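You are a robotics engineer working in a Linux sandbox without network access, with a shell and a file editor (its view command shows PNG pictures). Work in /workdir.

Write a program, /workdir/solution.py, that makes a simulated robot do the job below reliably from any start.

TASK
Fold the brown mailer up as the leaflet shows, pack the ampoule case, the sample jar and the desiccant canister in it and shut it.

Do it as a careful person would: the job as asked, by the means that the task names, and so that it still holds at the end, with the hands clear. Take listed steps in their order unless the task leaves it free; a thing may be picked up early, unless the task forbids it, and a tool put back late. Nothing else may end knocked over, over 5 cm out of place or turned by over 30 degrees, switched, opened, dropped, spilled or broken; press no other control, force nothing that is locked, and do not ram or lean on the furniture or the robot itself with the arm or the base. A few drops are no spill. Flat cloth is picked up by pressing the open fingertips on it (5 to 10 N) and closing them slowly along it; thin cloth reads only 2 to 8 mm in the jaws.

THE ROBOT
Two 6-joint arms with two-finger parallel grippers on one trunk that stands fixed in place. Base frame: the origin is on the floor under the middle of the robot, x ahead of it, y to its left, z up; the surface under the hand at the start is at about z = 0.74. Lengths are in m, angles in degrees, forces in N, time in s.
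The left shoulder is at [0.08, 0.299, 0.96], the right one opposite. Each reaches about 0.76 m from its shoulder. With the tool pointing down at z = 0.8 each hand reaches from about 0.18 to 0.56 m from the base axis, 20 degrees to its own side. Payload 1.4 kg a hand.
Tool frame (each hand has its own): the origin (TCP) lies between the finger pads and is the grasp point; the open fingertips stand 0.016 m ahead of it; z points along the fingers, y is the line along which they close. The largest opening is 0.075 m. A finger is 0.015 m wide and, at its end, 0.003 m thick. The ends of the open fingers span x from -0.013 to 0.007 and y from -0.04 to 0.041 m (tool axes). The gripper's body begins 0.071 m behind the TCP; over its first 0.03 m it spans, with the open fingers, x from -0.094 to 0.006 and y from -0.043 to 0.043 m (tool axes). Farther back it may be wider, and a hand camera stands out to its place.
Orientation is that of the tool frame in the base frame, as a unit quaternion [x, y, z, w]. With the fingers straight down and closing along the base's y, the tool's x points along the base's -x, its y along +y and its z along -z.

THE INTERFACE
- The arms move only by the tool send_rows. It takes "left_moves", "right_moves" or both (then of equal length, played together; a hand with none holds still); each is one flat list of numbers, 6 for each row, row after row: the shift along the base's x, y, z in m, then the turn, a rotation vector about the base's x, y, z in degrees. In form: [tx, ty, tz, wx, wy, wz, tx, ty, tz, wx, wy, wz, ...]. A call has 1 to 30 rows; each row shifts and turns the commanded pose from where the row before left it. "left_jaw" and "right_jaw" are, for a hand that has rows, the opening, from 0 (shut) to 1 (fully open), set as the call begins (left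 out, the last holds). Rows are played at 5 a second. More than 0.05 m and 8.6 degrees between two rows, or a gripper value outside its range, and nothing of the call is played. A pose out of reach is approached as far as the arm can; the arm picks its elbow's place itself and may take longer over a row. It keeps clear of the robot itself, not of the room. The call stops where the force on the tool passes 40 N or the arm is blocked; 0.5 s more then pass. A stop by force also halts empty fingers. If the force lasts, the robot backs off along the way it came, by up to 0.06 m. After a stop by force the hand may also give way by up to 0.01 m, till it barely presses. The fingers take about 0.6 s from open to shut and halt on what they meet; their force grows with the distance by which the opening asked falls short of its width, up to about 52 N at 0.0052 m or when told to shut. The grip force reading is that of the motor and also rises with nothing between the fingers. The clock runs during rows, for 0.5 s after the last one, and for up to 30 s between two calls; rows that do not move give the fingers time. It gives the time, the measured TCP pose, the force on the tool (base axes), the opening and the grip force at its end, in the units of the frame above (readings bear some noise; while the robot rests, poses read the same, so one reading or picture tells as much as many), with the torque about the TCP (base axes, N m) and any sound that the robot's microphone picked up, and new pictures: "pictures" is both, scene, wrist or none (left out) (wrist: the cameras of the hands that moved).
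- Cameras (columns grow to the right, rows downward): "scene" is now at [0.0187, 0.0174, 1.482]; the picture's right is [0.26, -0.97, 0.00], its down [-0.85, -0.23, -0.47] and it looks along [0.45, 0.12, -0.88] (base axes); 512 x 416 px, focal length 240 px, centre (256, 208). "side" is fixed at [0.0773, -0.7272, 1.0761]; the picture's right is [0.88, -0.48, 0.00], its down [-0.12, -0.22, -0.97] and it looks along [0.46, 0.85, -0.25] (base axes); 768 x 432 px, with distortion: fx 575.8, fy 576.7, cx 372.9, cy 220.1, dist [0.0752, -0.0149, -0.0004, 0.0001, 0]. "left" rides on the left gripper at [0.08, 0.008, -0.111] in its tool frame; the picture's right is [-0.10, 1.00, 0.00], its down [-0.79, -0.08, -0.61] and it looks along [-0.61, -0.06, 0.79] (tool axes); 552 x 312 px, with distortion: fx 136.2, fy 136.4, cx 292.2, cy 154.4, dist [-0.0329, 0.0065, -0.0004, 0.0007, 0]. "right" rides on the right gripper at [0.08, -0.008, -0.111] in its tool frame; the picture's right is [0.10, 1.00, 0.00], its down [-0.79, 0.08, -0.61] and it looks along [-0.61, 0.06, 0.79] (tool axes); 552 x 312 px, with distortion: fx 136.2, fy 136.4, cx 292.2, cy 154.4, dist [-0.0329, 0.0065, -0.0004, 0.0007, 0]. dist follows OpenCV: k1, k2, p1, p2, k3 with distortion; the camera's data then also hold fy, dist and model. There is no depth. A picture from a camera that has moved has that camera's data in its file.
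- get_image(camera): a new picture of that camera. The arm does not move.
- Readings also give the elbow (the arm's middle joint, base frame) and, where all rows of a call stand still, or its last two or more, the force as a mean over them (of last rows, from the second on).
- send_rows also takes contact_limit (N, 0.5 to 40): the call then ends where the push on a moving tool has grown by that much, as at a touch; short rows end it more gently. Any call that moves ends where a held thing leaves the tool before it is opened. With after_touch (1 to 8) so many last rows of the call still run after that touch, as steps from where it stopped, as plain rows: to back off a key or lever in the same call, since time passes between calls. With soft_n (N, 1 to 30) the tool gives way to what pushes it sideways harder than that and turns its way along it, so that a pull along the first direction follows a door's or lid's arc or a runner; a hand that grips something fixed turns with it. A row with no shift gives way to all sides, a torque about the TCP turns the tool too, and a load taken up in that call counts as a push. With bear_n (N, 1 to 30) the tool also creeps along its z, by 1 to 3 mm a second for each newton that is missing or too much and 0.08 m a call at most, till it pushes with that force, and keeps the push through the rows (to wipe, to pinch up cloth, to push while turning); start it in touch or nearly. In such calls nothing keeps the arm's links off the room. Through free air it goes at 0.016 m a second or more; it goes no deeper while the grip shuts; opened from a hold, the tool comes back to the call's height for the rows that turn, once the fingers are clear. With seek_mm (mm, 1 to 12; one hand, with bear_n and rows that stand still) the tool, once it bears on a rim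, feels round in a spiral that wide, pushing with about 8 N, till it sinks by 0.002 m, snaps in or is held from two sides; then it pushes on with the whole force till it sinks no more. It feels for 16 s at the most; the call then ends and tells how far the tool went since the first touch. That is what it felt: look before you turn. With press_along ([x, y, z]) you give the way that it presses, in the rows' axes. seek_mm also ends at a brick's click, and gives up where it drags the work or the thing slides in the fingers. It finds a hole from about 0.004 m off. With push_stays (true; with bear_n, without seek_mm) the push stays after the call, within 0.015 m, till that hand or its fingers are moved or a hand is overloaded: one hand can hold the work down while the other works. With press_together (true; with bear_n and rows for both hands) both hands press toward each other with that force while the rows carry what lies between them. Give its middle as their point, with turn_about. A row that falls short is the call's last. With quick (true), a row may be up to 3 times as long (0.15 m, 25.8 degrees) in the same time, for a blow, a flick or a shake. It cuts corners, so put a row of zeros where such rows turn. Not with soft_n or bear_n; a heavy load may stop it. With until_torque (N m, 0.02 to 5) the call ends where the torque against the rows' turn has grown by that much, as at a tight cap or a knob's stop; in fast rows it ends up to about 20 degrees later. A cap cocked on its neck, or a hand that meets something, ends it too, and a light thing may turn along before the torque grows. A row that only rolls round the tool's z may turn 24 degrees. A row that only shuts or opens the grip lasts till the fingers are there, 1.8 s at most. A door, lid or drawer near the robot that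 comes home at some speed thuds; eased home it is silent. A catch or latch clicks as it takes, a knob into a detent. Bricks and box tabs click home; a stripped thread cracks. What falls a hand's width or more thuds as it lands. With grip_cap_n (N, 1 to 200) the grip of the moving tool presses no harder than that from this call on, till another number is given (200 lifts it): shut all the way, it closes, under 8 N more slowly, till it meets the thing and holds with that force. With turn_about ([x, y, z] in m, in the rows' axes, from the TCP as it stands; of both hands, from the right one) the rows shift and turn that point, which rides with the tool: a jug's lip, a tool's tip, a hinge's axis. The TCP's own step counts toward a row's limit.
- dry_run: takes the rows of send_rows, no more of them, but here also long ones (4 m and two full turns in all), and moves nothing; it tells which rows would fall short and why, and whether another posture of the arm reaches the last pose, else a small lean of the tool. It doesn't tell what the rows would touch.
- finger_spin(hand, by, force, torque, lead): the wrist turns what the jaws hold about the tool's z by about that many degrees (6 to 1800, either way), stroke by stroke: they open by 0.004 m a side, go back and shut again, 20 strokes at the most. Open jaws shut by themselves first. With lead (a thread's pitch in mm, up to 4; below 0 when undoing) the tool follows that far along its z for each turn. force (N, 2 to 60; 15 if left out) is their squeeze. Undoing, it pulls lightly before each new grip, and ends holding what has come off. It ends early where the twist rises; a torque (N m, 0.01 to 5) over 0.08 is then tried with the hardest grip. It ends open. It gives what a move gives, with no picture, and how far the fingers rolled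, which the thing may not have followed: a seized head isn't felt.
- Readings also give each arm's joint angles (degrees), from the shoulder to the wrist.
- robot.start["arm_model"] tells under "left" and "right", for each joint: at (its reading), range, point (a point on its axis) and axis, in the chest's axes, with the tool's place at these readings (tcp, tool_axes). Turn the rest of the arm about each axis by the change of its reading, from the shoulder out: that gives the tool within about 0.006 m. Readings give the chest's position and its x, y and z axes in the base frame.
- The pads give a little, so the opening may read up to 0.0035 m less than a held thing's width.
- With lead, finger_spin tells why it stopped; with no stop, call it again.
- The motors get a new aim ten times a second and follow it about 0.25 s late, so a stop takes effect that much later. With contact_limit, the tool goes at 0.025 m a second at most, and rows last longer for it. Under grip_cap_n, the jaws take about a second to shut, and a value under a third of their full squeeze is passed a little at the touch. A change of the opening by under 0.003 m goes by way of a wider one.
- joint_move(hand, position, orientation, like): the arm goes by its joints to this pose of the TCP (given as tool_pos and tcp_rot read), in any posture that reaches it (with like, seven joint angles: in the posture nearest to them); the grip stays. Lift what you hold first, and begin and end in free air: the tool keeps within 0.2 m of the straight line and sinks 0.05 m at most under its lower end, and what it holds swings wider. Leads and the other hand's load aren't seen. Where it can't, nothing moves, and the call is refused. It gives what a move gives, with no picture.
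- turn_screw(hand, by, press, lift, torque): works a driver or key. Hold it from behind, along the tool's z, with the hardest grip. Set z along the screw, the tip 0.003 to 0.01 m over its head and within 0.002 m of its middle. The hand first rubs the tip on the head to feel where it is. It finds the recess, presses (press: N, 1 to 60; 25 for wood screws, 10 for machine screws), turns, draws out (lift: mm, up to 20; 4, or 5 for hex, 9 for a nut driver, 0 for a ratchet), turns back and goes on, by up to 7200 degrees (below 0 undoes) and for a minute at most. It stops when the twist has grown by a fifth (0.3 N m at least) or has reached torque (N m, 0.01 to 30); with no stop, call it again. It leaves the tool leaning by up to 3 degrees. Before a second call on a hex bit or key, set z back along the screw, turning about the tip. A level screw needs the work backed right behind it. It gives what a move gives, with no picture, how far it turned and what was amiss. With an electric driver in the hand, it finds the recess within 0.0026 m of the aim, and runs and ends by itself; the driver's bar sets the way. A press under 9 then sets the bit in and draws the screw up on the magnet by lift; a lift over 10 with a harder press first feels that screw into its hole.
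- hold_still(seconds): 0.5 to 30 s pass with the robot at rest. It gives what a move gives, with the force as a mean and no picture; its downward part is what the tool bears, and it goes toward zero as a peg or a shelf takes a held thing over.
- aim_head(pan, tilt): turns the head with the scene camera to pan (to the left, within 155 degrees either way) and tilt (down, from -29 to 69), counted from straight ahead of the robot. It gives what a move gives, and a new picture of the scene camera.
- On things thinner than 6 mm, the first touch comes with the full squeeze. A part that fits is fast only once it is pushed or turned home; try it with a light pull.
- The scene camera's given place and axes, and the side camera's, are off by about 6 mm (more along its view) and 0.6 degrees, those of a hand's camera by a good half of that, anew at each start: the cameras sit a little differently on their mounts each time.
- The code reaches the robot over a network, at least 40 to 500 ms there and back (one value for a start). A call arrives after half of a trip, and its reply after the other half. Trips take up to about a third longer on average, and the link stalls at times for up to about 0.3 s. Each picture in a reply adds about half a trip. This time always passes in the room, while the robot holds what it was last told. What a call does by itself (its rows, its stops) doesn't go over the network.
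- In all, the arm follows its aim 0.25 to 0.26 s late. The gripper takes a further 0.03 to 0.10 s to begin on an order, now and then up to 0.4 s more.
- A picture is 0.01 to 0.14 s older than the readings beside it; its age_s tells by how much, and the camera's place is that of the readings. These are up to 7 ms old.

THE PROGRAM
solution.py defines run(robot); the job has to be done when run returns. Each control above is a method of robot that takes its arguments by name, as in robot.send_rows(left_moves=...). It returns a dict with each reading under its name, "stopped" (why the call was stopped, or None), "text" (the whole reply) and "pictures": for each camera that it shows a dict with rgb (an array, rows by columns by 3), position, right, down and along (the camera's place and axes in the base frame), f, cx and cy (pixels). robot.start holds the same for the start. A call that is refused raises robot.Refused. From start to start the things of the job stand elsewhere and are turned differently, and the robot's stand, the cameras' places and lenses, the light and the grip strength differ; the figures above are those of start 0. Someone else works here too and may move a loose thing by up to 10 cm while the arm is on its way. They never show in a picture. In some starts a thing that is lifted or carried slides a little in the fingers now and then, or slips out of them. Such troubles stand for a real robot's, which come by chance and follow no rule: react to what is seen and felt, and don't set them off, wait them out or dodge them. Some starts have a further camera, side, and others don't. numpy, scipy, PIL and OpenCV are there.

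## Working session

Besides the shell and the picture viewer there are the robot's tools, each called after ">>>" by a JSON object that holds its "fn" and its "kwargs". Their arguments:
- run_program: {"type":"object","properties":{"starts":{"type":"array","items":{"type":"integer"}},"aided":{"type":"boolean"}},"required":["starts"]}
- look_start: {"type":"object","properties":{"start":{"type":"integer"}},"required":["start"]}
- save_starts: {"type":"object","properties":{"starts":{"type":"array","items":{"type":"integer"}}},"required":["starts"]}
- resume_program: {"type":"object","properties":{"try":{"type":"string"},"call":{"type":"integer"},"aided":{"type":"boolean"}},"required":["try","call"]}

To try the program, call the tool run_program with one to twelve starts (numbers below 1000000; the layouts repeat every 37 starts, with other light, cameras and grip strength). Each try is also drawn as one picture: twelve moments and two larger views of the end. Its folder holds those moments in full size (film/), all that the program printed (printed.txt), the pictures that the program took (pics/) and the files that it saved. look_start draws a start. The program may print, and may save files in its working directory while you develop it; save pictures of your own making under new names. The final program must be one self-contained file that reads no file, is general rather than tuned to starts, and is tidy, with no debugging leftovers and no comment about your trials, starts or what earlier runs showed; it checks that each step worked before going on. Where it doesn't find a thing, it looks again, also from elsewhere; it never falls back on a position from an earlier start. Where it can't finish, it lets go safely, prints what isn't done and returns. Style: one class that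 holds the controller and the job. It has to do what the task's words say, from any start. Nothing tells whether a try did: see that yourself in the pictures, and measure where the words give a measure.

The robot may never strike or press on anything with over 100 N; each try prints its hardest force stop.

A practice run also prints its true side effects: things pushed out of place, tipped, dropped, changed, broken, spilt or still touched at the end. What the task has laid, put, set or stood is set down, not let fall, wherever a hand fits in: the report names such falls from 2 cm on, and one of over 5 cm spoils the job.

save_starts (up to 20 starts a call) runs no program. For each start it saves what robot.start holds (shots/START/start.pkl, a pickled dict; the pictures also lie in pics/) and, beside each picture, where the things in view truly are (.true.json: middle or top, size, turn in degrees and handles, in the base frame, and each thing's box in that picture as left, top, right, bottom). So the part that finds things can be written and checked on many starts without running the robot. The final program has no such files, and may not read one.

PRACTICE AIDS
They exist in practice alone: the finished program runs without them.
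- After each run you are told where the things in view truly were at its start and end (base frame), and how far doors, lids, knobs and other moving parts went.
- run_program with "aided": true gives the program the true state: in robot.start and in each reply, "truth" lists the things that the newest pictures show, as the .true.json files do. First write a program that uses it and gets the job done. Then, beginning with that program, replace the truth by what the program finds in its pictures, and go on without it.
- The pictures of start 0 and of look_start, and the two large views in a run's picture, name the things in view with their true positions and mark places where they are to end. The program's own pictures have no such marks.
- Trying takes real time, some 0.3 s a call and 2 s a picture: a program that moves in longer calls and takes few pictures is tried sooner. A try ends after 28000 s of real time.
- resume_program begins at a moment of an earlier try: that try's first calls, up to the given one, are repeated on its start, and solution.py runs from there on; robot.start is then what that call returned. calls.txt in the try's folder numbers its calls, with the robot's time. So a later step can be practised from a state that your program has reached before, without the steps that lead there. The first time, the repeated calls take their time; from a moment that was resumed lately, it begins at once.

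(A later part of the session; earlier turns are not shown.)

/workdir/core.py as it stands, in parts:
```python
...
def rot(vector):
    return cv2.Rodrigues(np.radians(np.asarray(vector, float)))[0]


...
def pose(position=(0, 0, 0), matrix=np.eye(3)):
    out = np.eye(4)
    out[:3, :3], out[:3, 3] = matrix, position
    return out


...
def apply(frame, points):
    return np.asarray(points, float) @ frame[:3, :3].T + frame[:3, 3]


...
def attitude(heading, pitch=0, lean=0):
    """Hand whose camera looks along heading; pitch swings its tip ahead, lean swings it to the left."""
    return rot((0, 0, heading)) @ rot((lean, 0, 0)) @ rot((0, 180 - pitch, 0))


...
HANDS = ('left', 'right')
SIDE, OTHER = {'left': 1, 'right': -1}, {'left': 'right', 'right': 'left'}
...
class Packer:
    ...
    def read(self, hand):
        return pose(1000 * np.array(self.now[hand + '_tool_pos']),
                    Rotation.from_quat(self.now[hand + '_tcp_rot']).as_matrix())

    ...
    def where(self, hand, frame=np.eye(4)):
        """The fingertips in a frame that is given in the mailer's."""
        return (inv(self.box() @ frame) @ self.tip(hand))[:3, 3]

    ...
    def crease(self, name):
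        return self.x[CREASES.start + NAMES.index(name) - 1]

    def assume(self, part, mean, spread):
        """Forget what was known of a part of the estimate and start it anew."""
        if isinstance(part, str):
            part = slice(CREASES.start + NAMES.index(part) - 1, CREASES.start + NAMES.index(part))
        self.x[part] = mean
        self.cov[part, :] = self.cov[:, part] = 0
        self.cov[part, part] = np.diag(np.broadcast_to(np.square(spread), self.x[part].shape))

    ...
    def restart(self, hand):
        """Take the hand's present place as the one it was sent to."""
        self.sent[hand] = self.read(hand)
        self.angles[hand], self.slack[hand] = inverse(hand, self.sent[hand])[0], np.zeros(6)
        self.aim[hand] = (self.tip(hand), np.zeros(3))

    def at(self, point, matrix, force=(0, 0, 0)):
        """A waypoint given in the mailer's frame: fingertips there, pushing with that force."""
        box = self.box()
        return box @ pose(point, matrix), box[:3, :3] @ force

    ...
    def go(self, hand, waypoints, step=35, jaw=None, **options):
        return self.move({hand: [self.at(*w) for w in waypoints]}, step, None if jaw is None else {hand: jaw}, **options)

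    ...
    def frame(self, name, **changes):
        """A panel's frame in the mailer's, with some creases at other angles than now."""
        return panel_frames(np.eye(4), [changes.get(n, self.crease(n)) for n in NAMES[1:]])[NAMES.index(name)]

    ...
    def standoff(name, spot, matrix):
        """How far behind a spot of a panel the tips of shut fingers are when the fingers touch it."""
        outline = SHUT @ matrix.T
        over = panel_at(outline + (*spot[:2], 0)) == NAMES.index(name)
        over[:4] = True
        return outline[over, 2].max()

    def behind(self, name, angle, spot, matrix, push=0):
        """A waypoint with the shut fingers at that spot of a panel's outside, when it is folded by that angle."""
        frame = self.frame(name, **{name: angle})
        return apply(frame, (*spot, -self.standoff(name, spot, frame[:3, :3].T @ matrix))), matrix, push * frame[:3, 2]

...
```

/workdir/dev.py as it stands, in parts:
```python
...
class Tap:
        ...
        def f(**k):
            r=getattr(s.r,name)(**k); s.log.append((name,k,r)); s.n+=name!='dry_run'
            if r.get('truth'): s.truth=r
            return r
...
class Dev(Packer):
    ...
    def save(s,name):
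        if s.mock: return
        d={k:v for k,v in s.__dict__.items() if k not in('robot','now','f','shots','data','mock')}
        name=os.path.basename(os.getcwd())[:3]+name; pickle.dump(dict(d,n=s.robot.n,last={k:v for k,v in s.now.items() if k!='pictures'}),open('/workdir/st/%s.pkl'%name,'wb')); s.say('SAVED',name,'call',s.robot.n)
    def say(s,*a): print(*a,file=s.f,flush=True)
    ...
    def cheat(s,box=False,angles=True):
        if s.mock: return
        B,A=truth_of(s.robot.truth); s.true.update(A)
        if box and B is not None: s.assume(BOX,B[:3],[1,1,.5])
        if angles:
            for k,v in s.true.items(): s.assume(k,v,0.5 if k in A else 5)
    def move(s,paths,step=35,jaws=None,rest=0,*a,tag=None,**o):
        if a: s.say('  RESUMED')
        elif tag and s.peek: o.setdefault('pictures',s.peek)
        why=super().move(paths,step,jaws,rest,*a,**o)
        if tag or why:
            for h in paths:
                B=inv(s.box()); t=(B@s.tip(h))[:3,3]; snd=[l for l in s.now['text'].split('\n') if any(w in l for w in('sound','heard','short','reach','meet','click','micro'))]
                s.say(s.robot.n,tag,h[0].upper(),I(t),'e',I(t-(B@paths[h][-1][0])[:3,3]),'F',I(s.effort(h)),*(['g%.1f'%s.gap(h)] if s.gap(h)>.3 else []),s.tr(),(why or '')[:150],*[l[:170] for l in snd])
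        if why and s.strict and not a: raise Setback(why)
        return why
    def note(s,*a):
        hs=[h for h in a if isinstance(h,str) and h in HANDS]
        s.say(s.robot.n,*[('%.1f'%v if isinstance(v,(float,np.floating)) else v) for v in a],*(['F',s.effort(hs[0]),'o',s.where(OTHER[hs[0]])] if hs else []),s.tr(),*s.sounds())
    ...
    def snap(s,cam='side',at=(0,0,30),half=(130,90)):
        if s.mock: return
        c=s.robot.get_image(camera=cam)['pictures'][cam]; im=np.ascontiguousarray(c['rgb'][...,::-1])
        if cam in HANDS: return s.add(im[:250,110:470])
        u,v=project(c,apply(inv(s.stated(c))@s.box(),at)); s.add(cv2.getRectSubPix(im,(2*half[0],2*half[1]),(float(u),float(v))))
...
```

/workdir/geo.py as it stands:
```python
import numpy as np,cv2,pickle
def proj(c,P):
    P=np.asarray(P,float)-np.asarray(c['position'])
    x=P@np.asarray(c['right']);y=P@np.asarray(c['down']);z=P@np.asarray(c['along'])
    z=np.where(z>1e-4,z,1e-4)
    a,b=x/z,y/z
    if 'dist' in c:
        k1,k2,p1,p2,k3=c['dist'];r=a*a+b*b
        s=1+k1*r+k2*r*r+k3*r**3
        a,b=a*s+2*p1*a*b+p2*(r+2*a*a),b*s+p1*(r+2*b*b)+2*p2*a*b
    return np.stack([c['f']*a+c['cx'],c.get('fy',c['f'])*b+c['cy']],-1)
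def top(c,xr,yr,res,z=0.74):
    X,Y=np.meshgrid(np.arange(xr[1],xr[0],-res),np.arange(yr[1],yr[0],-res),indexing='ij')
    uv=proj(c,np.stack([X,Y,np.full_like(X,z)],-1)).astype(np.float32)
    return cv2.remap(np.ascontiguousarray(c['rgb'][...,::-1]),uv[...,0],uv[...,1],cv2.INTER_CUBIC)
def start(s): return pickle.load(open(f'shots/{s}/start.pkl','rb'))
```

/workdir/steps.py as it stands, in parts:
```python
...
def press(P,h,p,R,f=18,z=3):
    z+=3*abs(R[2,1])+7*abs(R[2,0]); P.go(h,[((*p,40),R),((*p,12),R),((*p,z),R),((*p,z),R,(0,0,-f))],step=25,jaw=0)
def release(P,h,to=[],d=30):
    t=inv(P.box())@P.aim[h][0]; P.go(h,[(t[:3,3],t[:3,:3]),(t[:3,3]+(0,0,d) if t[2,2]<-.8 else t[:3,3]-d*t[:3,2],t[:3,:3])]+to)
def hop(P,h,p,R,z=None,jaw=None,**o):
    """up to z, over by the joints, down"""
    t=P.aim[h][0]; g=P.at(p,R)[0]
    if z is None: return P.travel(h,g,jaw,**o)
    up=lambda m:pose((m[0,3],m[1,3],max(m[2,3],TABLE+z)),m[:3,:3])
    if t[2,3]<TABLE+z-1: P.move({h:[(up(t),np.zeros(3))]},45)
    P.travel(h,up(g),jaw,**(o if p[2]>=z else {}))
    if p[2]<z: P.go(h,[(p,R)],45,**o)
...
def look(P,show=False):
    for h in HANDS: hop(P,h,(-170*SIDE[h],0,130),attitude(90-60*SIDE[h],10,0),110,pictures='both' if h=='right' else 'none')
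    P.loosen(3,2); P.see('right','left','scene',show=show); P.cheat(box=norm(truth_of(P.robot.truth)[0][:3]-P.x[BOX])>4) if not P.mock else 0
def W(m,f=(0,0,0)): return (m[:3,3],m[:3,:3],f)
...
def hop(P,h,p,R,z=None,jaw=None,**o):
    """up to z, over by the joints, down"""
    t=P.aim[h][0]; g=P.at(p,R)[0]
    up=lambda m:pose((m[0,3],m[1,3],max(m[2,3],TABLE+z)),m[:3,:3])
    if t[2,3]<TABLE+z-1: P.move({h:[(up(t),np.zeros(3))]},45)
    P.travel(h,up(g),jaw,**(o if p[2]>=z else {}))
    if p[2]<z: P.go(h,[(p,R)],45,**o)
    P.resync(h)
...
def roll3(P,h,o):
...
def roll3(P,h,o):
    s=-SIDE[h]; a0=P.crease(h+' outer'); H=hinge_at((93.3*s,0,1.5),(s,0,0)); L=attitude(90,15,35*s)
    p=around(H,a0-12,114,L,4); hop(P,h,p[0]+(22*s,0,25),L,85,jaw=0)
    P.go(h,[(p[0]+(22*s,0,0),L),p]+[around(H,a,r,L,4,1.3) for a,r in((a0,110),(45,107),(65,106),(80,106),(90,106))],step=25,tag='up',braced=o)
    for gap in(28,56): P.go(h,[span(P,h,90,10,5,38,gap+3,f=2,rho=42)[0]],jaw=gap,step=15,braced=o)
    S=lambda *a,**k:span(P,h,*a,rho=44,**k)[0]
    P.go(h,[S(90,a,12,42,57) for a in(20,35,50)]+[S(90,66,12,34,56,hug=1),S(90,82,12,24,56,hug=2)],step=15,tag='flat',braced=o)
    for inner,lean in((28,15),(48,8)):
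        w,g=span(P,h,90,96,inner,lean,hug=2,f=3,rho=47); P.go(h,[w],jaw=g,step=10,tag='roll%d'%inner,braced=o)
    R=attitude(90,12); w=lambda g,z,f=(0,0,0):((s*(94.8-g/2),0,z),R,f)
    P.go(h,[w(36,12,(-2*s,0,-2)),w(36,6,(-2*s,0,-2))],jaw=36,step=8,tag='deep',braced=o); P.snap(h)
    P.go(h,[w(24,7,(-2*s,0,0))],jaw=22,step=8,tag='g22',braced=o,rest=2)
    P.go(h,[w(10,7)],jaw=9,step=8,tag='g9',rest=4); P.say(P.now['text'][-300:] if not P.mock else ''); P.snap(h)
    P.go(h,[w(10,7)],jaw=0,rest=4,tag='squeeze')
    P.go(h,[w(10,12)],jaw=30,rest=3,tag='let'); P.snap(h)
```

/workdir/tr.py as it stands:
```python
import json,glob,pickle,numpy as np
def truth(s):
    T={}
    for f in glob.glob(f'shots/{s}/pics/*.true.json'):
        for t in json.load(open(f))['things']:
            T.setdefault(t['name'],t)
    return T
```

```bash
cd /workdir
cat >> steps.py <<'EOF'
def rim_press(P,h,f=20,u=88.5):
    s=-SIDE[h]; R=attitude(90,12,8*s); hop(P,h,(u*s,0,80),R,85,jaw=0)
    P.go(h,[((u*s,0,66),R)],10,tag='over'); P.go(h,[((u*s,0,63),R),((u*s,0,63),R,(0,0,-f))],10,tag='rim',rest=2)
    P.go(h,[((u*s,0,63),R),((u*s,0,85),R)],tag='off')
def both(P,f,step=20,jaw=None,**o): return P.move({h:[P.at(*w) for w in f(h,-SIDE[h])] for h in HANDS},step,None if jaw is None else {h:jaw for h in HANDS},**o)
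def wing_grip(P,h,a,e=22,r=64):
    s=-SIDE[h]; return P.frame(h+' wing',**{h+' wing':a})@pose((s*(82+e),112.2+r,1.5),np.array([[0,0,-s],[-1,0,0],[0,s,0]]))
def wings(P,a0=22,top=98,a2=18):
    G=lambda h,a,**k:wing_grip(P,h,a,**k); n=P.frame('lid')[:3,2]
    for h in HANDS: hop(P,h,G(h,0,e=72)[:3,3]-3*n,G(h,a0)[:3,:3],130,jaw=44)
    both(P,lambda h,s:[(G(h,0,e=24)[:3,3]-3*n,G(h,a0)[:3,:3])],15,tag='in'); P.snap('right')
    both(P,lambda h,s:[W(G(h,a0))],4,jaw=0,rest=2,tag='grasp')
    both(P,lambda h,s:[W(G(h,a)) for a in np.linspace(a0,top,6)[1:]],rest=10,tag='fold'); P.snap('scene',half=(80,55))
    both(P,lambda h,s:[W(G(h,a)) for a in(75,55)],tag='back')
    both(P,lambda h,s:[W(G(h,55)),W(G(h,55)),W(G(h,55,e=65))],jaw=30,tag='off')
    def V(h,a,gap,e=34,f=0):
        F=P.frame(h+' wing',**{h+' wing':a}); up=P.frame(h+' wing',**{h+' wing':a2})[:3,2]
        return apply(F,(-SIDE[h]*(82+e),176,0))-up*gap/2,G(h,a2)[:3,:3],f*F[:3,2]
    both(P,lambda h,s:[(V(h,50,47)[0]+(45*s,0,0)+15*n,G(h,30)[:3,:3]),(V(h,50,47)[0]+(30*s,0,0),G(h,a2)[:3,:3])],jaw=47,tag='out')
    both(P,lambda h,s:[V(h,a,47,f=f) for a,f in((50,0),(70,2),(90,3),(110,3),(125,2))],12,tag='push'); P.snap('right')
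    both(P,lambda h,s:[V(h,148,29)],6,jaw=29,tag='148')
    both(P,lambda h,s:[V(h,170,18)],6,jaw=0,grip_cap_n=15,rest=7,tag='pinch'); P.snap('right')
    both(P,lambda h,s:[V(h,125,47)],6,jaw=47,grip_cap_n=200,tag='open')
    both(P,lambda h,s:[V(h,100,47),(V(h,90,47)[0]+(45*s,0,0),G(h,a2)[:3,:3])],15,tag='off')
    for h in HANDS: P.assume(h+' wing',95,5)
def hold_rim(P,o,f=16):
    s=-SIDE[o]; R=attitude(90,10,24*s); hop(P,o,(90*s,-10,85),R,110,jaw=0)
    P.go(o,[((90*s,-10,68),R)],10); P.go(o,[((90*s,-10,64),R),((90*s,-10,64),R,(0,0,-f))],10,tag='hold')
def lower_lid(P,h):
    s=-SIDE[h]; o=OTHER[h]; a=P.crease('lid'); lean=lambda a:np.interp(a,(-10,70),(75,35))
    B=lambda a,f=0,u=62:P.behind('lid',a,(u*s,178),attitude(90,10,s*lean(a)),f)
    p,R,_=B(a-12); hop(P,h,p+(55*s,0,0),R,130,jaw=0); P.go(h,[(p,R)],20,tag='behind')
    P.go(h,[B(b,f) for b,f in((a,1),(a/2,2),(0,2.5),(20,3),(40,3))],20,tag='lid40',braced=o); P.snap(h)
    P.go(h,[B(b,f) for b,f in((60,3),(75,3),(88,4))],15,tag='lid88',braced=o,rest=10); P.snap(h)
    P.go(h,[B(b,f) for b,f in((70,1),(50,0),(30,0))]+[(B(30)[0]+(50*s,0,10),B(30)[1])],20,tag='off'); P.assume('lid',48,5)
def fold_tuck(P,h,top=112):
    s=-SIDE[h]; o=OTHER[h]; a=P.crease('lid')
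    G=lambda lid,t,d=28:P.frame('tuck',lid=lid,tuck=t)@pose((25*s,216.8+d,1.5),rot((0,0,-25*s))@np.array([[s,0,0],[0,0,-1],[0,s,0]]))
    g=G(a,0,75); hop(P,h,g[:3,3],g[:3,:3],170,jaw=50)
    P.go(h,[W(G(a,0))],15,tag='in'); P.go(h,[W(G(a,0))],jaw=0,rest=2,tag='grasp')
    P.go(h,[W(G(a+t*(-18-a),t*top)) for t in np.linspace(0,1,8)[1:]],15,tag='fold',braced=o,rest=5); P.snap(half=(160,110),at=(0,0,90))
    P.go(h,[W(G(-18+t*48,top+t*(60-top))) for t in np.linspace(0,1,5)[1:]],15,tag='back',braced=o)
    P.go(h,[W(G(30,60))]*2+[W(G(30,60,75))],jaw=40,tag='off'); P.assume('lid',30,8); P.assume('tuck',58,5)
def shut(P,h):
    s=-SIDE[h]; o=OTHER[h]; a=P.crease('lid'); t=P.crease('tuck')
    def V(lid,tuck,lean,gap,d=28,f=0,down=0):
        F=P.frame('tuck',lid=lid,tuck=tuck); Q=rot((lean,0,0)); R=Q@attitude(90+90*s,25)
        return apply(F,(15*s,216.8+d,0))+Q[:,1]*gap/2,R,f*F[:3,2]+down*P.frame('lid',lid=lid)[:3,2]
    p,R,_=V(a,t,-5,44); hop(P,h,p+(0,0,30),R,190,jaw=44)
    P.go(h,[V(a,t,-5,44),V(a,t+12,-3,44,f=2),V(38,88,5,44,f=3,down=1)],10,tag='88',braced=o); P.snap(h)
    P.go(h,[V(50,112,18,31,down=2)],6,jaw=31,tag='112',braced=o); P.snap(h)
    P.go(h,[V(60,112,27,31,down=2),V(69,110,32,31,down=2)],6,tag='enter',braced=o); P.snap(h); P.snap(half=(160,110))
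    Q=rot((25,0,0)); R=Q@attitude(90+90*s,25)
    T=lambda lid,f:(apply(P.frame('lid',lid=lid),(15*s,194,-3))-Q[:,1]*25,R,f*P.frame('lid',lid=lid)[:3,2])
    P.go(h,[T(69,2)],6,jaw=50,tag='open',braced=o)
    P.go(h,[T(80,4),T(90,5),T(90,10)],6,tag='press',braced=o,rest=25); P.snap(h)
    P.go(h,[T(90,0),(T(90,0)[0]+(0,0,60),R)],15,tag='off'); P.assume('lid',88,3); P.assume('tuck',88,3)
EOF
cat > exp.py <<'EOF'
from steps import *
STATE='/workdir/st/052d1.pkl'
def main(P):
    P.card=True; P.peek='wrist'; P.cheat(box=True)
    rim_press(P,'right')
    wings(P); look(P); P.note('wings'); P.save('e1')
    hold_rim(P,'left'); lower_lid(P,'right'); P.cheat(); fold_tuck(P,'right'); P.cheat(); P.save('e2'); shut(P,'right'); release(P,'left',d=60); look(P); P.note('done'); P.snap(half=(160,110))
EOF
sed -i "s/for w in('sound','heard'/for w in('heard'/g; s/,'meet','click','micro'))/,'meet'))/g" dev.py
python mock.py 36 2>&1 | tail -50
```

```text
over r:Rrim=4 r:Rinn=4
rim r:Rout=3 r:Rrim=1 r:Rinn=1
off r:Rout=3 r:Rrim=1 r:Rinn=1
[('l', array([-154.,  105.,  130.]))] lreach=16 llim=18
[('l', array([-154.,  105.,  100.]))] lreach=20
grasp l:Lwin=-2 r:Rwin=-2
fold arms=-12 cmd=-15
back arms=32
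out lreach=6 llim=10
push lreach=15 llim=20 l:Lwin=-3 r:Rwin=-4
148 l:lid=1 l:Lwin=-11 r:lid=-0 r:Rwin=-10
pinch l:lid=-3 l:Lwin=-4 r:lid=-3 r:Rwin=-3
open l:Lwin=-1 r:Rwin=-3
off lreach=15 llim=17 l:Lwin=-0 r:Rwin=-2
[('l', array([-170.,   -0.,  130.]))] lreach=17 llim=14
hold l:Lout=2 l:Lrim=2 l:Linn=3
lid40 r:lid=-3 r:Rwin=-4
grasp r:tuck=-3
fold rlim=14 r:tuck=-14 r:lid=-4
back rlim=16 rplate=16 r:lid=3 r:tuck=-13
off rlim=19 rplate=16 r:lid=0 r:tuck=0
[('r', array([ 15.,   0., 190.]))] rreach=18
88 r:tuck=-3 r:lid=-3
112 r:lid=-2 r:tuck=-7
enter r:tuck=-11
open r:tuck=-11
press r:tuck=-11
off r:tuck=-11
[('l', array([-90., -10., 124.]))] l:Lout=2 l:Lrim=2 l:Linn=3
time 122
```

```bash
cd /workdir && python - <<'EOF'
s=open('steps.py').read()
s=s.replace("""    both(P,lambda h,s:[W(G(h,a)) for a in np.linspace(a0,top,6)[1:]],rest=10,tag='fold'); P.snap('scene',half=(80,55))
    both(P,lambda h,s:[W(G(h,a)) for a in(75,55)],tag='back')""","""    both(P,lambda h,s:[W(G(h,a)) for a in np.linspace(a0,top if s>0 else 50,6)[1:]],rest=8,tag='fold'); P.snap('scene',half=(80,55))
    both(P,lambda h,s:[W(G(h,a)) for a in np.linspace(50,top,5)[::-s]],rest=8,tag='fold2')
    both(P,lambda h,s:[W(G(h,a)) for a in((80,55) if s<0 else (55,55))],tag='back')""").replace("def wings(P,a0=22,top=98,a2=18)","def wings(P,a0=24,top=110,a2=20)")
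open('steps.py','w').write(s)
EOF
python mock.py 36 2>&1 | sed -n 4,16p
```

```text
grasp l:Lwin=-2 r:Rwin=-3
fold rreach=18
fold2 rreach=18
out lreach=18
push r:Rwin=-5 l:Lwin=-4
148 l:lid=1 l:Lwin=-9 r:lid=-1 r:Rwin=-8
pinch l:lid=-3 l:Lwin=-2 r:lid=-2 r:Rwin=-1
open l:Lwin=-3 r:Rwin=-4
off l:Lwin=-2 r:Rwin=-3
hold l:Lout=2 l:Lrim=2 l:Linn=3
lid40 r:lid=-3 r:Rwin=-4
grasp r:tuck=-3
fold rlim=14 r:tuck=-14 r:lid=-4
```

>>> {"fn": "resume_program", "kwargs": {"try": "052_start36", "call": 206, "aided": true}}

```text
start 36: the program ran to its end; ended at 512 s after 50 calls; force stops 2, the hardest at 48 N; side effects: sample box left side is still touched; sample box flap is still touched; picture: runs/053_start36/film.png
truly, at the start (base frame, m): brown mailer middle [0.416, 0.098, 0.741], turned -179.0 degrees; ampoule case middle [0.468, -0.249, 0.749], turned -117.0 degrees; brown mailer inside top [0.416, 0.094, 0.743], turned -179.0 degrees; sample jar middle [0.409, 0.336, 0.752], turned 157.0 degrees; desiccant canister middle [0.53, 0.244, 0.748], turned 15.0 degrees; brown mailer right lid wing middle [0.314, -0.068, 0.741], turned to 0.0 degrees (shut 90.0, open 0.0); brown mailer lid middle [0.417, -0.067, 0.741], turned to -0.0 degrees (shut 90.0, open 0.0); brown mailer tuck flap middle [0.418, -0.144, 0.741], turned to -0.0 degrees (shut 90.0, open 0.0); brown mailer right back ear middle [0.303, 0.015, 0.741], turned to 0.0 degrees (shut 90.0, open 0.0); brown mailer back wall middle [0.416, 0.015, 0.741], turned to -0.0 degrees (shut 90.0, open 0.0); brown mailer right front ear middle [0.301, 0.178, 0.741], turned to -0.0 degrees (shut 90.0, open 0.0); brown mailer right outer wall middle [0.293, 0.097, 0.741], turned to -0.0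 degrees (shut 90.0, open 0.0); brown mailer right wall top middle [0.261, 0.096, 0.741], turned to -0.0 degrees (shut 90.0, open 0.0); brown mailer right inner wall middle [0.229, 0.096, 0.741], turned to -0.0 degrees (shut 90.0, open 0.0); brown mailer left lid wing middle [0.52, -0.066, 0.741], turned to 0.0 degrees (shut 90.0, open 0.0); brown mailer front wall middle [0.415, 0.18, 0.741], turned to 0.0 degrees (shut 90.0, open 0.0)
truly, at the end (base frame, m): brown mailer middle [0.381, 0.075, 0.741], turned -119.0 degrees; ampoule case middle [0.468, -0.244, 0.749], turned -116.0 degrees; brown mailer inside top [0.384, 0.073, 0.743], turned -119.0 degrees; sample jar middle [0.406, 0.341, 0.752], turned 157.0 degrees; desiccant canister middle [0.419, 0.311, 0.748], turned -123.0 degrees; brown mailer left wall top middle [0.424, 0.154, 0.8], turned to 82.7 degrees (shut 90.0, open 0.0); brown mailer left lid wing middle [0.431, 0.14, 0.83], turned to 92.2 degrees (shut 90.0, open 0.0); brown mailer left outer wall middle [0.425, 0.157, 0.771], turned to 90.2 degrees (shut 90.0, open 0.0); brown mailer left front ear middle [0.397, 0.169, 0.769], turned to 89.7 degrees (shut 90.0, open 0.0); brown mailer left inner wall middle [0.422, 0.151, 0.772], turned to 96.5 degrees (shut 90.0, open 0.0); brown mailer tuck flap middle [0.366, 0.083, 0.903], turned to 7.2 degrees (shut 90.0, open 0.0); brown mailer front wall middle [0.333, 0.101, 0.77], turned to 90.2 degrees (shut 90.0, open 0.0); brown mailer lid middle [0.407, 0.061, 0.842], turned to 42.4 degrees (shut 90.0, open 0.0); brown mailer back wall middle [0.431, 0.048, 0.77], turned to 83.0 degrees (shut 90.0, open 0.0); brown mailer right lid wing middle [0.353, -0.002, 0.83], turned to 92.4 degrees (shut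 90.0, open 0.0); brown mailer right front ear middle [0.31, 0.01, 0.769], turned to 87.4 degrees (shut 90.0, open 0.0)
truly, parts that move: brown mailer right lid wing turns from 90 (shut) to 0 (open) degrees: 0 at the start, 0 to 172 on the way, 92.4 at the end; brown mailer lid turns from 90 (shut) to 0 (open) degrees: -0 at the start, -47.2 to 42.4 on the way, 42.4 at the end; brown mailer tuck flap turns from 90 (shut) to 0 (open) degrees: -0 at the start, -1 to 8.8 on the way, 7.2 at the end; brown mailer right back ear turns from 90 (shut) to 0 (open) degrees: 0 at the start, 0 to 84.7 on the way, 84.7 at the end; brown mailer back wall turns from 90 (shut) to 0 (open) degrees: -0 at the start, -0 to 91.3 on the way, 83 at the end; brown mailer right front ear turns from 90 (shut) to 0 (open) degrees: -0 at the start, -0 to 87.9 on the way, 87.4 at the end; brown mailer right outer wall turns from 90 (shut) to 0 (open) degrees: -0 at the start, -0 to 25.4 on the way, 14.1 at the end; brown mailer right wall top turns from 90 (shut) to 0 (open) degrees: -0 at the start, -0 to 0.4 on the way, 0.4 at the end
```

```bash
cd /workdir && cut -c1-200 v/last.txt | head -70
```

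```text
RESYNC left -3,-6,-2
RESYNC right 48,66,52
209 over R 88,0,66 e 0,0,0 F 0,0,0 Rbe=85 Rfe=87 Rinn=0 Rout=24 Rrim=0 M=415,85,-99/0 
210 rim R 136,-35,2 e 48,-35,-61 F 1,-1,-2 Linn=97 Rout=2 M=408,76,-101/2 
211 off R 90,-5,83 e 1,-5,-2 F 1,0,2 Rfe=88 Rout=13 M=410,79,-101/0 
218 in L -104,102,99 e 2,-3,-2 F 0,2,0 g43.6  ?Rrim ?Rinn 
218 in R 106,106,99 e 0,2,-2 F 1,0,0 g44.1  ?Rrim ?Rinn 
220 grasp L -101,97,109 e 2,0,0 F 0,1,-1 g2.1 Lwin=24 lid=-47 Rwin=24 M=417,75,-101/0 ?Rrim ?Rinn 
220 grasp R 103,104,110 e 1,8,1 F 0,-1,-2 g2.1  ?Rrim ?Rinn 
221 fold L -94,94,120 e 3,2,4 F 0,0,-2 g2.1 front=97 Lwin=54 lid=-40 Rwin=106 M=413,81,-104/7 ?Rrim ?Rinn ?Rout 
221 fold R 85,98,122 e 10,10,4 F -2,-2,1 g2.1  ?Rrim ?Rinn ?Rout 
223 fold2 L -65,91,125 e 9,2,6 F -1,2,-3 g2.1 Lwin=116 lid=-41 Rwin=42 M=412,87,-106/8 ?Rrim ?Rinn ?Rout 
223 fold2 R 92,97,124 e -4,5,9 F 0,1,-2 g2.1  ?Rrim ?Rinn ?Rout 
224 back L -96,92,122 e -1,2,6 F 1,1,-1 g1.9 front=92 Lwin=60 lid=-44 Rwin=51 M=418,82,-104/3 ?Rrim ?Rinn ?Rout 
224 back R 93,100,121 e -2,9,5 F 3,-3,2 g2.1  ?Rrim ?Rinn ?Rout 
225 off L -119,66,145 e 0,-1,3 F 1,2,-1 g30.0 front=90 Rwin=52 M=420,82,-103/0 ?Rinn ?Rout 
225 off R 118,69,142 e -1,2,0 F 0,0,0 g30.0  ?Rinn ?Rout 
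226 out L -140,97,101 e 3,-3,-4 F -1,0,1 g47.3  
226 out R 143,102,107 e 0,2,2 F 0,0,-1 g47.4  
227 push L -72,98,102 e 0,0,-5 F 2,2,0 g47.0 front=91 Lwin=132 lid=-46 Rwin=115 M=420,92,-100/1 ?Rrim ?Rinn ?Rout 
227 push R 75,107,108 e 3,9,0 F -2,0,-1 g47.4  ?Rrim ?Rinn ?Rout 
229 148 L -68,102,101 e -9,3,-7 F 2,1,0 g29.0 front=93 Lwin=139 lid=-47 Rwin=139 M=420,89,-100/3 ?Rrim ?Rinn ?Rout 
229 148 R 64,106,107 e 5,8,0 F -3,0,-1 g28.8  ?Rrim ?Rinn ?Rout 
230 pinch L -65,106,96 e -13,3,-6 F 4,2,1 g10.8 Lwin=172 lid=-43 Rwin=172 M=421,82,-97/4 ?Rrim ?Rinn ?Rout 
230 pinch R 59,114,102 e 7,11,0 F -4,0,-1 g14.4  ?Rrim ?Rinn ?Rout 
232 open L -72,97,109 e 0,-1,1 F 1,2,0 g46.9 Lwin=115 lid=-45 Rout=14 Rwin=125 M=421,79,-97/5 ?Rrim ?Rinn 
232 open R 71,99,105 e -1,0,-3 F 0,0,-1 g47.5  ?Rrim ?Rinn 
233 off L -136,93,115 e 1,-1,4 F 0,2,-1 g46.9 Lwin=92 Rwin=93 M=420,79,-97/0 
233 off R 136,96,109 e -1,1,-2 F 0,0,0 g47.5  
  see right 382 216 420,80,-97
  see left 304 124 421,80,-97
  see scene 362 300 421,80,-97
236 wings front=90
SAVED 053e1 call 236
240 hold L -89,-12,63 e 1,-2,-1 F 0,0,-17  ?Rout 
243 behind R 62,120,80 e 0,0,-1 F -1,1,1  ?Rrim ?Rinn ?Rout 
244 lid40 R 65,10,99 e 3,-11,-17 F 2,-2,1 back=91 lid=15 Rwin=92 M=396,76,-111/0 ?Rrim ?Rinn ?Rout 
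246 lid88 R 73,-7,53 e 11,3,-15 F 0,-2,0 lid=4 M=378,76,-121/0 ?Rrim ?Rinn ?Rout 
248 off R 112,29,128 e 0,-2,-3 F 0,0,0 Linn=96 lid=1 M=375,76,-122/1 ?Rrim ?Rinn ?Rout 
251 in R 29,43,179 e 4,-4,-13 F -2,1,1 g50.3 M=375,76,-122/0 ?Rrim ?Rinn ?Rout 
252 grasp R 28,44,183 e 3,-3,-9 F -1,1,1  ?Rrim ?Rinn ?Rout 
253 fold R 38,65,261 e 13,10,104 F -7,2,-7 lid=-8 tuck=9 M=380,76,-119/0 ?Rrim ?Rinn ?Rout 
255 back R -7,-23,217 e -32,6,68 F 0,0,0 back=83 lid=42 Rfe=87 tuck=7 M=381,75,-119/0 ?Rrim ?Rinn ?Rout out of reach right hand out of reach, approached as far as the arm can: row 6 (row 6: the arm wo
SETBACK out of reach
```

View /workdir/v/last.png

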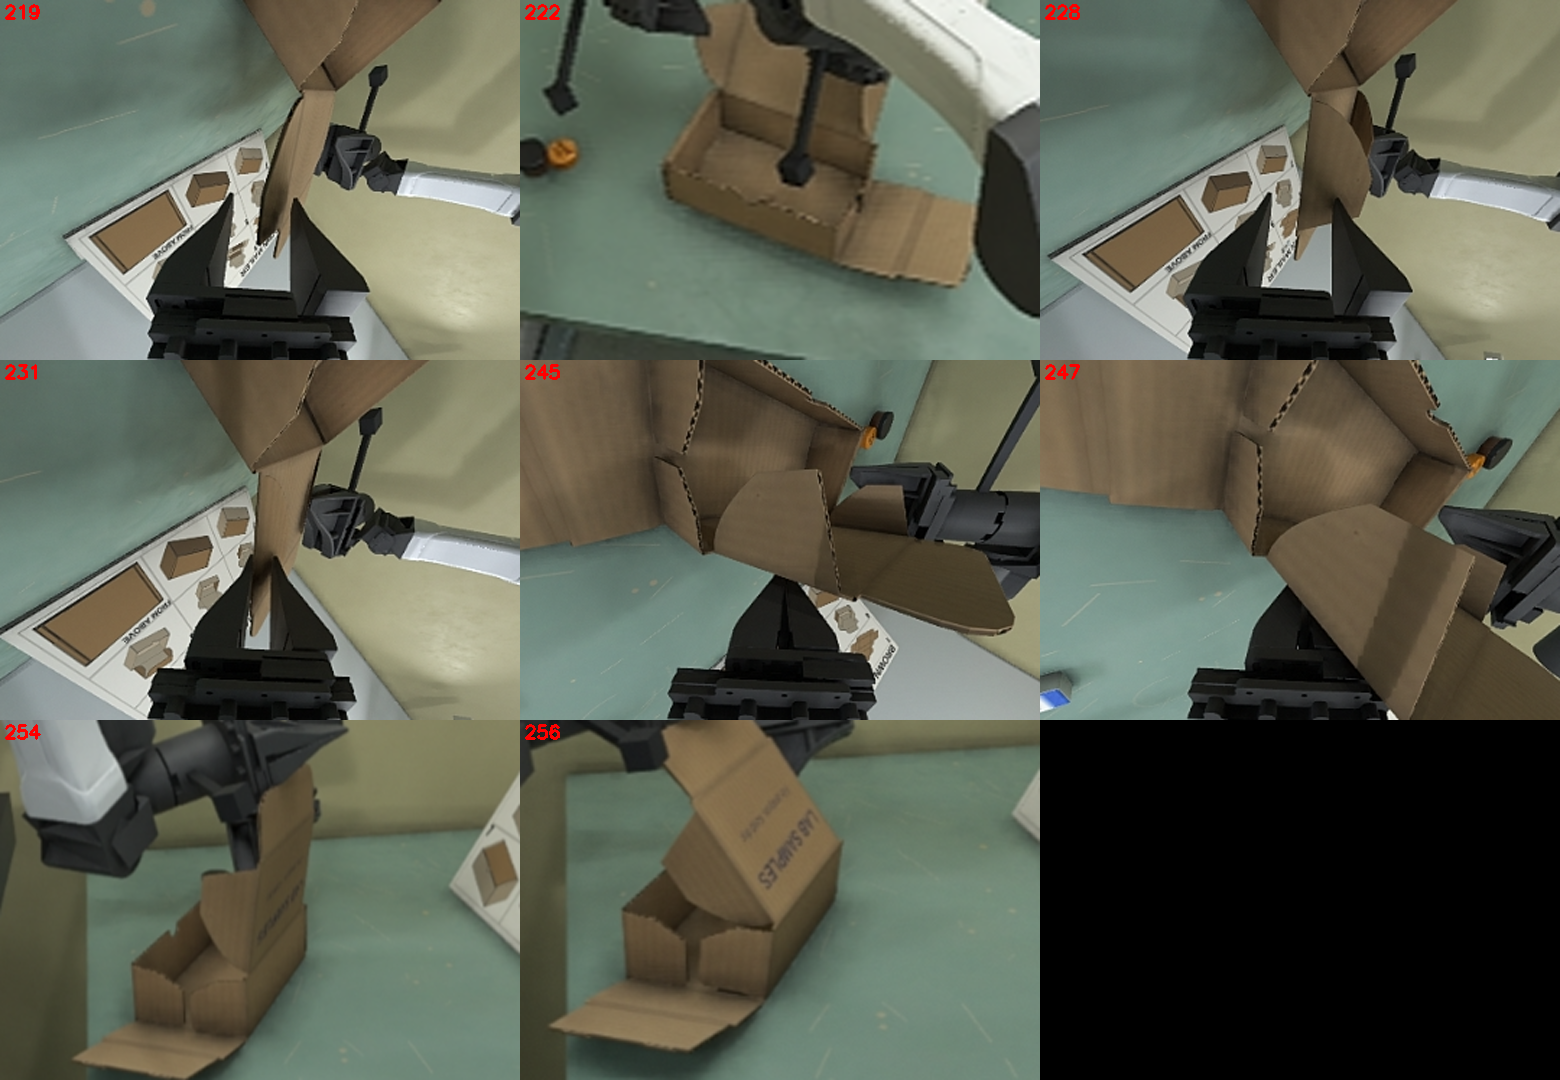

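```bash
cd /workdir
python - <<'EOF'
s=open('/workdir/steps.py').read()
a=s.rindex("    P.go(h,[w(24,7,(-2*s,0,0))]"); b=s.index("def rim_press")
s=s[:a]+"""    P.go(h,[w(28,6,(0,0,-2))],step=8,tag='shift',braced=o); still(P,h,0,7); P.note('squeeze',P.gap(h),P.where(h)); n=P.now.get('heard','').count('click')
    P.go(h,[w(10,8)],step=8,tag='mid'); n+=P.now.get('heard','').count('click'); still(P,h,30,3); n+=P.now.get('heard','').count('click')
    return n
def still(P,h,gap,rows=4,**o):
    hs=[h] if isinstance(h,str) else h
    P.now=P.robot.send_rows(**{k:v for h in hs for k,v in((h+'_moves',[0.]*6*rows),(h+'_jaw',gap/75))},**o)
    if P.now['stopped']: P.say('STILL STOP',P.now['stopped']); [P.restart(h) for h in HANDS]
"""+s[b:]
s=s.replace("""    B=lambda a,f=0,u=62:P.behind('lid',a,(u*s,178),attitude(90,10,s*lean(a)),f)
""","""    def B(a,f=0,spot=(58*s,238)):
        F=P.frame('tuck',lid=a); R=attitude(90,10,s*lean(a)); return apply(F,(*spot,-P.standoff('tuck',spot,F[:3,:3].T@R))),R,f/2*F[:3,2]
""").replace("def hold_rim(P,o,f=16)","def hold_rim(P,o,f=27)").replace("p,R,_=B(a-12); hop(P,h,p+(55*s,0,0),R,130,jaw=0)","p,R,_=B(a-8); hop(P,h,p+(45*s,0,0),R,130,jaw=0)")
s=s.replace("both(P,lambda h,s:[V(h,170,18)],6,jaw=0,grip_cap_n=15,rest=7,tag='pinch')","both(P,lambda h,s:[V(h,160,24)],6); still(P,HANDS,0,18,grip_cap_n=15); P.note('pinch',P.gap('left'),P.gap('right'))")
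s=s.replace("P.go(h,[(p,R)],20,tag='behind')","P.go(h,[(p,R)],20,tag='behind')").replace("+[(B(30)[0]+(50*s,0,10),B(30)[1])],20,tag='off')","+[(B(30)[0]+(50*s,0,10),B(30)[1])],20,tag='off',pictures='both')")
open('/workdir/steps.py','w').write(s)
EOF
cat > exp.py <<'EOF'
from steps import *
STATE='/workdir/st/051c1.pkl'
def main(P):
    P.card=False
    for h in ('left','right'):
        s=-SIDE[h]; o=OTHER[h]
        R=attitude(90,22,-15*s); hop(P,o,(-42*s,0,70),R,100,jaw=0,pictures='wrist'); P.cheat(box=True); press(P,o,(-42*s,0),R,17)
        n=roll3(P,h,o); release(P,h,d=70); release(P,o,d=80)
        if n<2: rim_press(P,h)
    look(P); P.note('sides'); P.save('d1'); P.cheat(box=True)
    wings(P); look(P); P.note('wings'); P.save('e1'); P.peek='wrist'
    hold_rim(P,'left'); lower_lid(P,'right'); P.cheat(box=True); P.save('e2'); fold_tuck(P,'right'); P.cheat(box=True); P.save('e3'); shut(P,'right'); release(P,'left',d=60); look(P); P.note('done'); P.snap(half=(160,110))
EOF
python mock.py 36 2>&1 | tail -50
```

```text
fold rlim=11
back rlim=13 rplate=8
off rlim=13 rplate=8
[('r', array([ 15.,  -3., 190.]))] rreach=17
time 195
```

```bash
cd /workdir; cat exp.py; cat solution.py; wc -l core.py steps.py dev.py
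```

```text
from steps import *
STATE='/workdir/st/051c1.pkl'
def main(P):
    P.card=False
    for h in ('left','right'):
        s=-SIDE[h]; o=OTHER[h]
        R=attitude(90,22,-15*s); hop(P,o,(-42*s,0,70),R,100,jaw=0,pictures='wrist'); P.cheat(box=True); press(P,o,(-42*s,0),R,17)
        n=roll3(P,h,o); release(P,h,d=70); release(P,o,d=80)
        if n<2: rim_press(P,h)
    look(P); P.note('sides'); P.save('d1'); P.cheat(box=True)
    wings(P); look(P); P.note('wings'); P.save('e1'); P.peek='wrist'
    hold_rim(P,'left'); lower_lid(P,'right'); P.cheat(box=True); P.save('e2'); fold_tuck(P,'right'); P.cheat(box=True); P.save('e3'); shut(P,'right'); release(P,'left',d=60); look(P); P.note('done'); P.snap(half=(160,110))
import sys; sys.path.insert(0,'/workdir')
import traceback
import dev,exp
def run(robot):
    P=getattr(exp,'Exp',dev.Dev)(robot,exp.STATE)
    try: exp.main(P)
    except Exception: P.say(traceback.format_exc()[-500:] if sys.exc_info()[0].__name__!='Setback' else 'SETBACK %s'%str(sys.exc_info()[1])[:80]); P.snap()
    P.done()
  606 core.py
  373 steps.py
  100 dev.py
 1079 total
```

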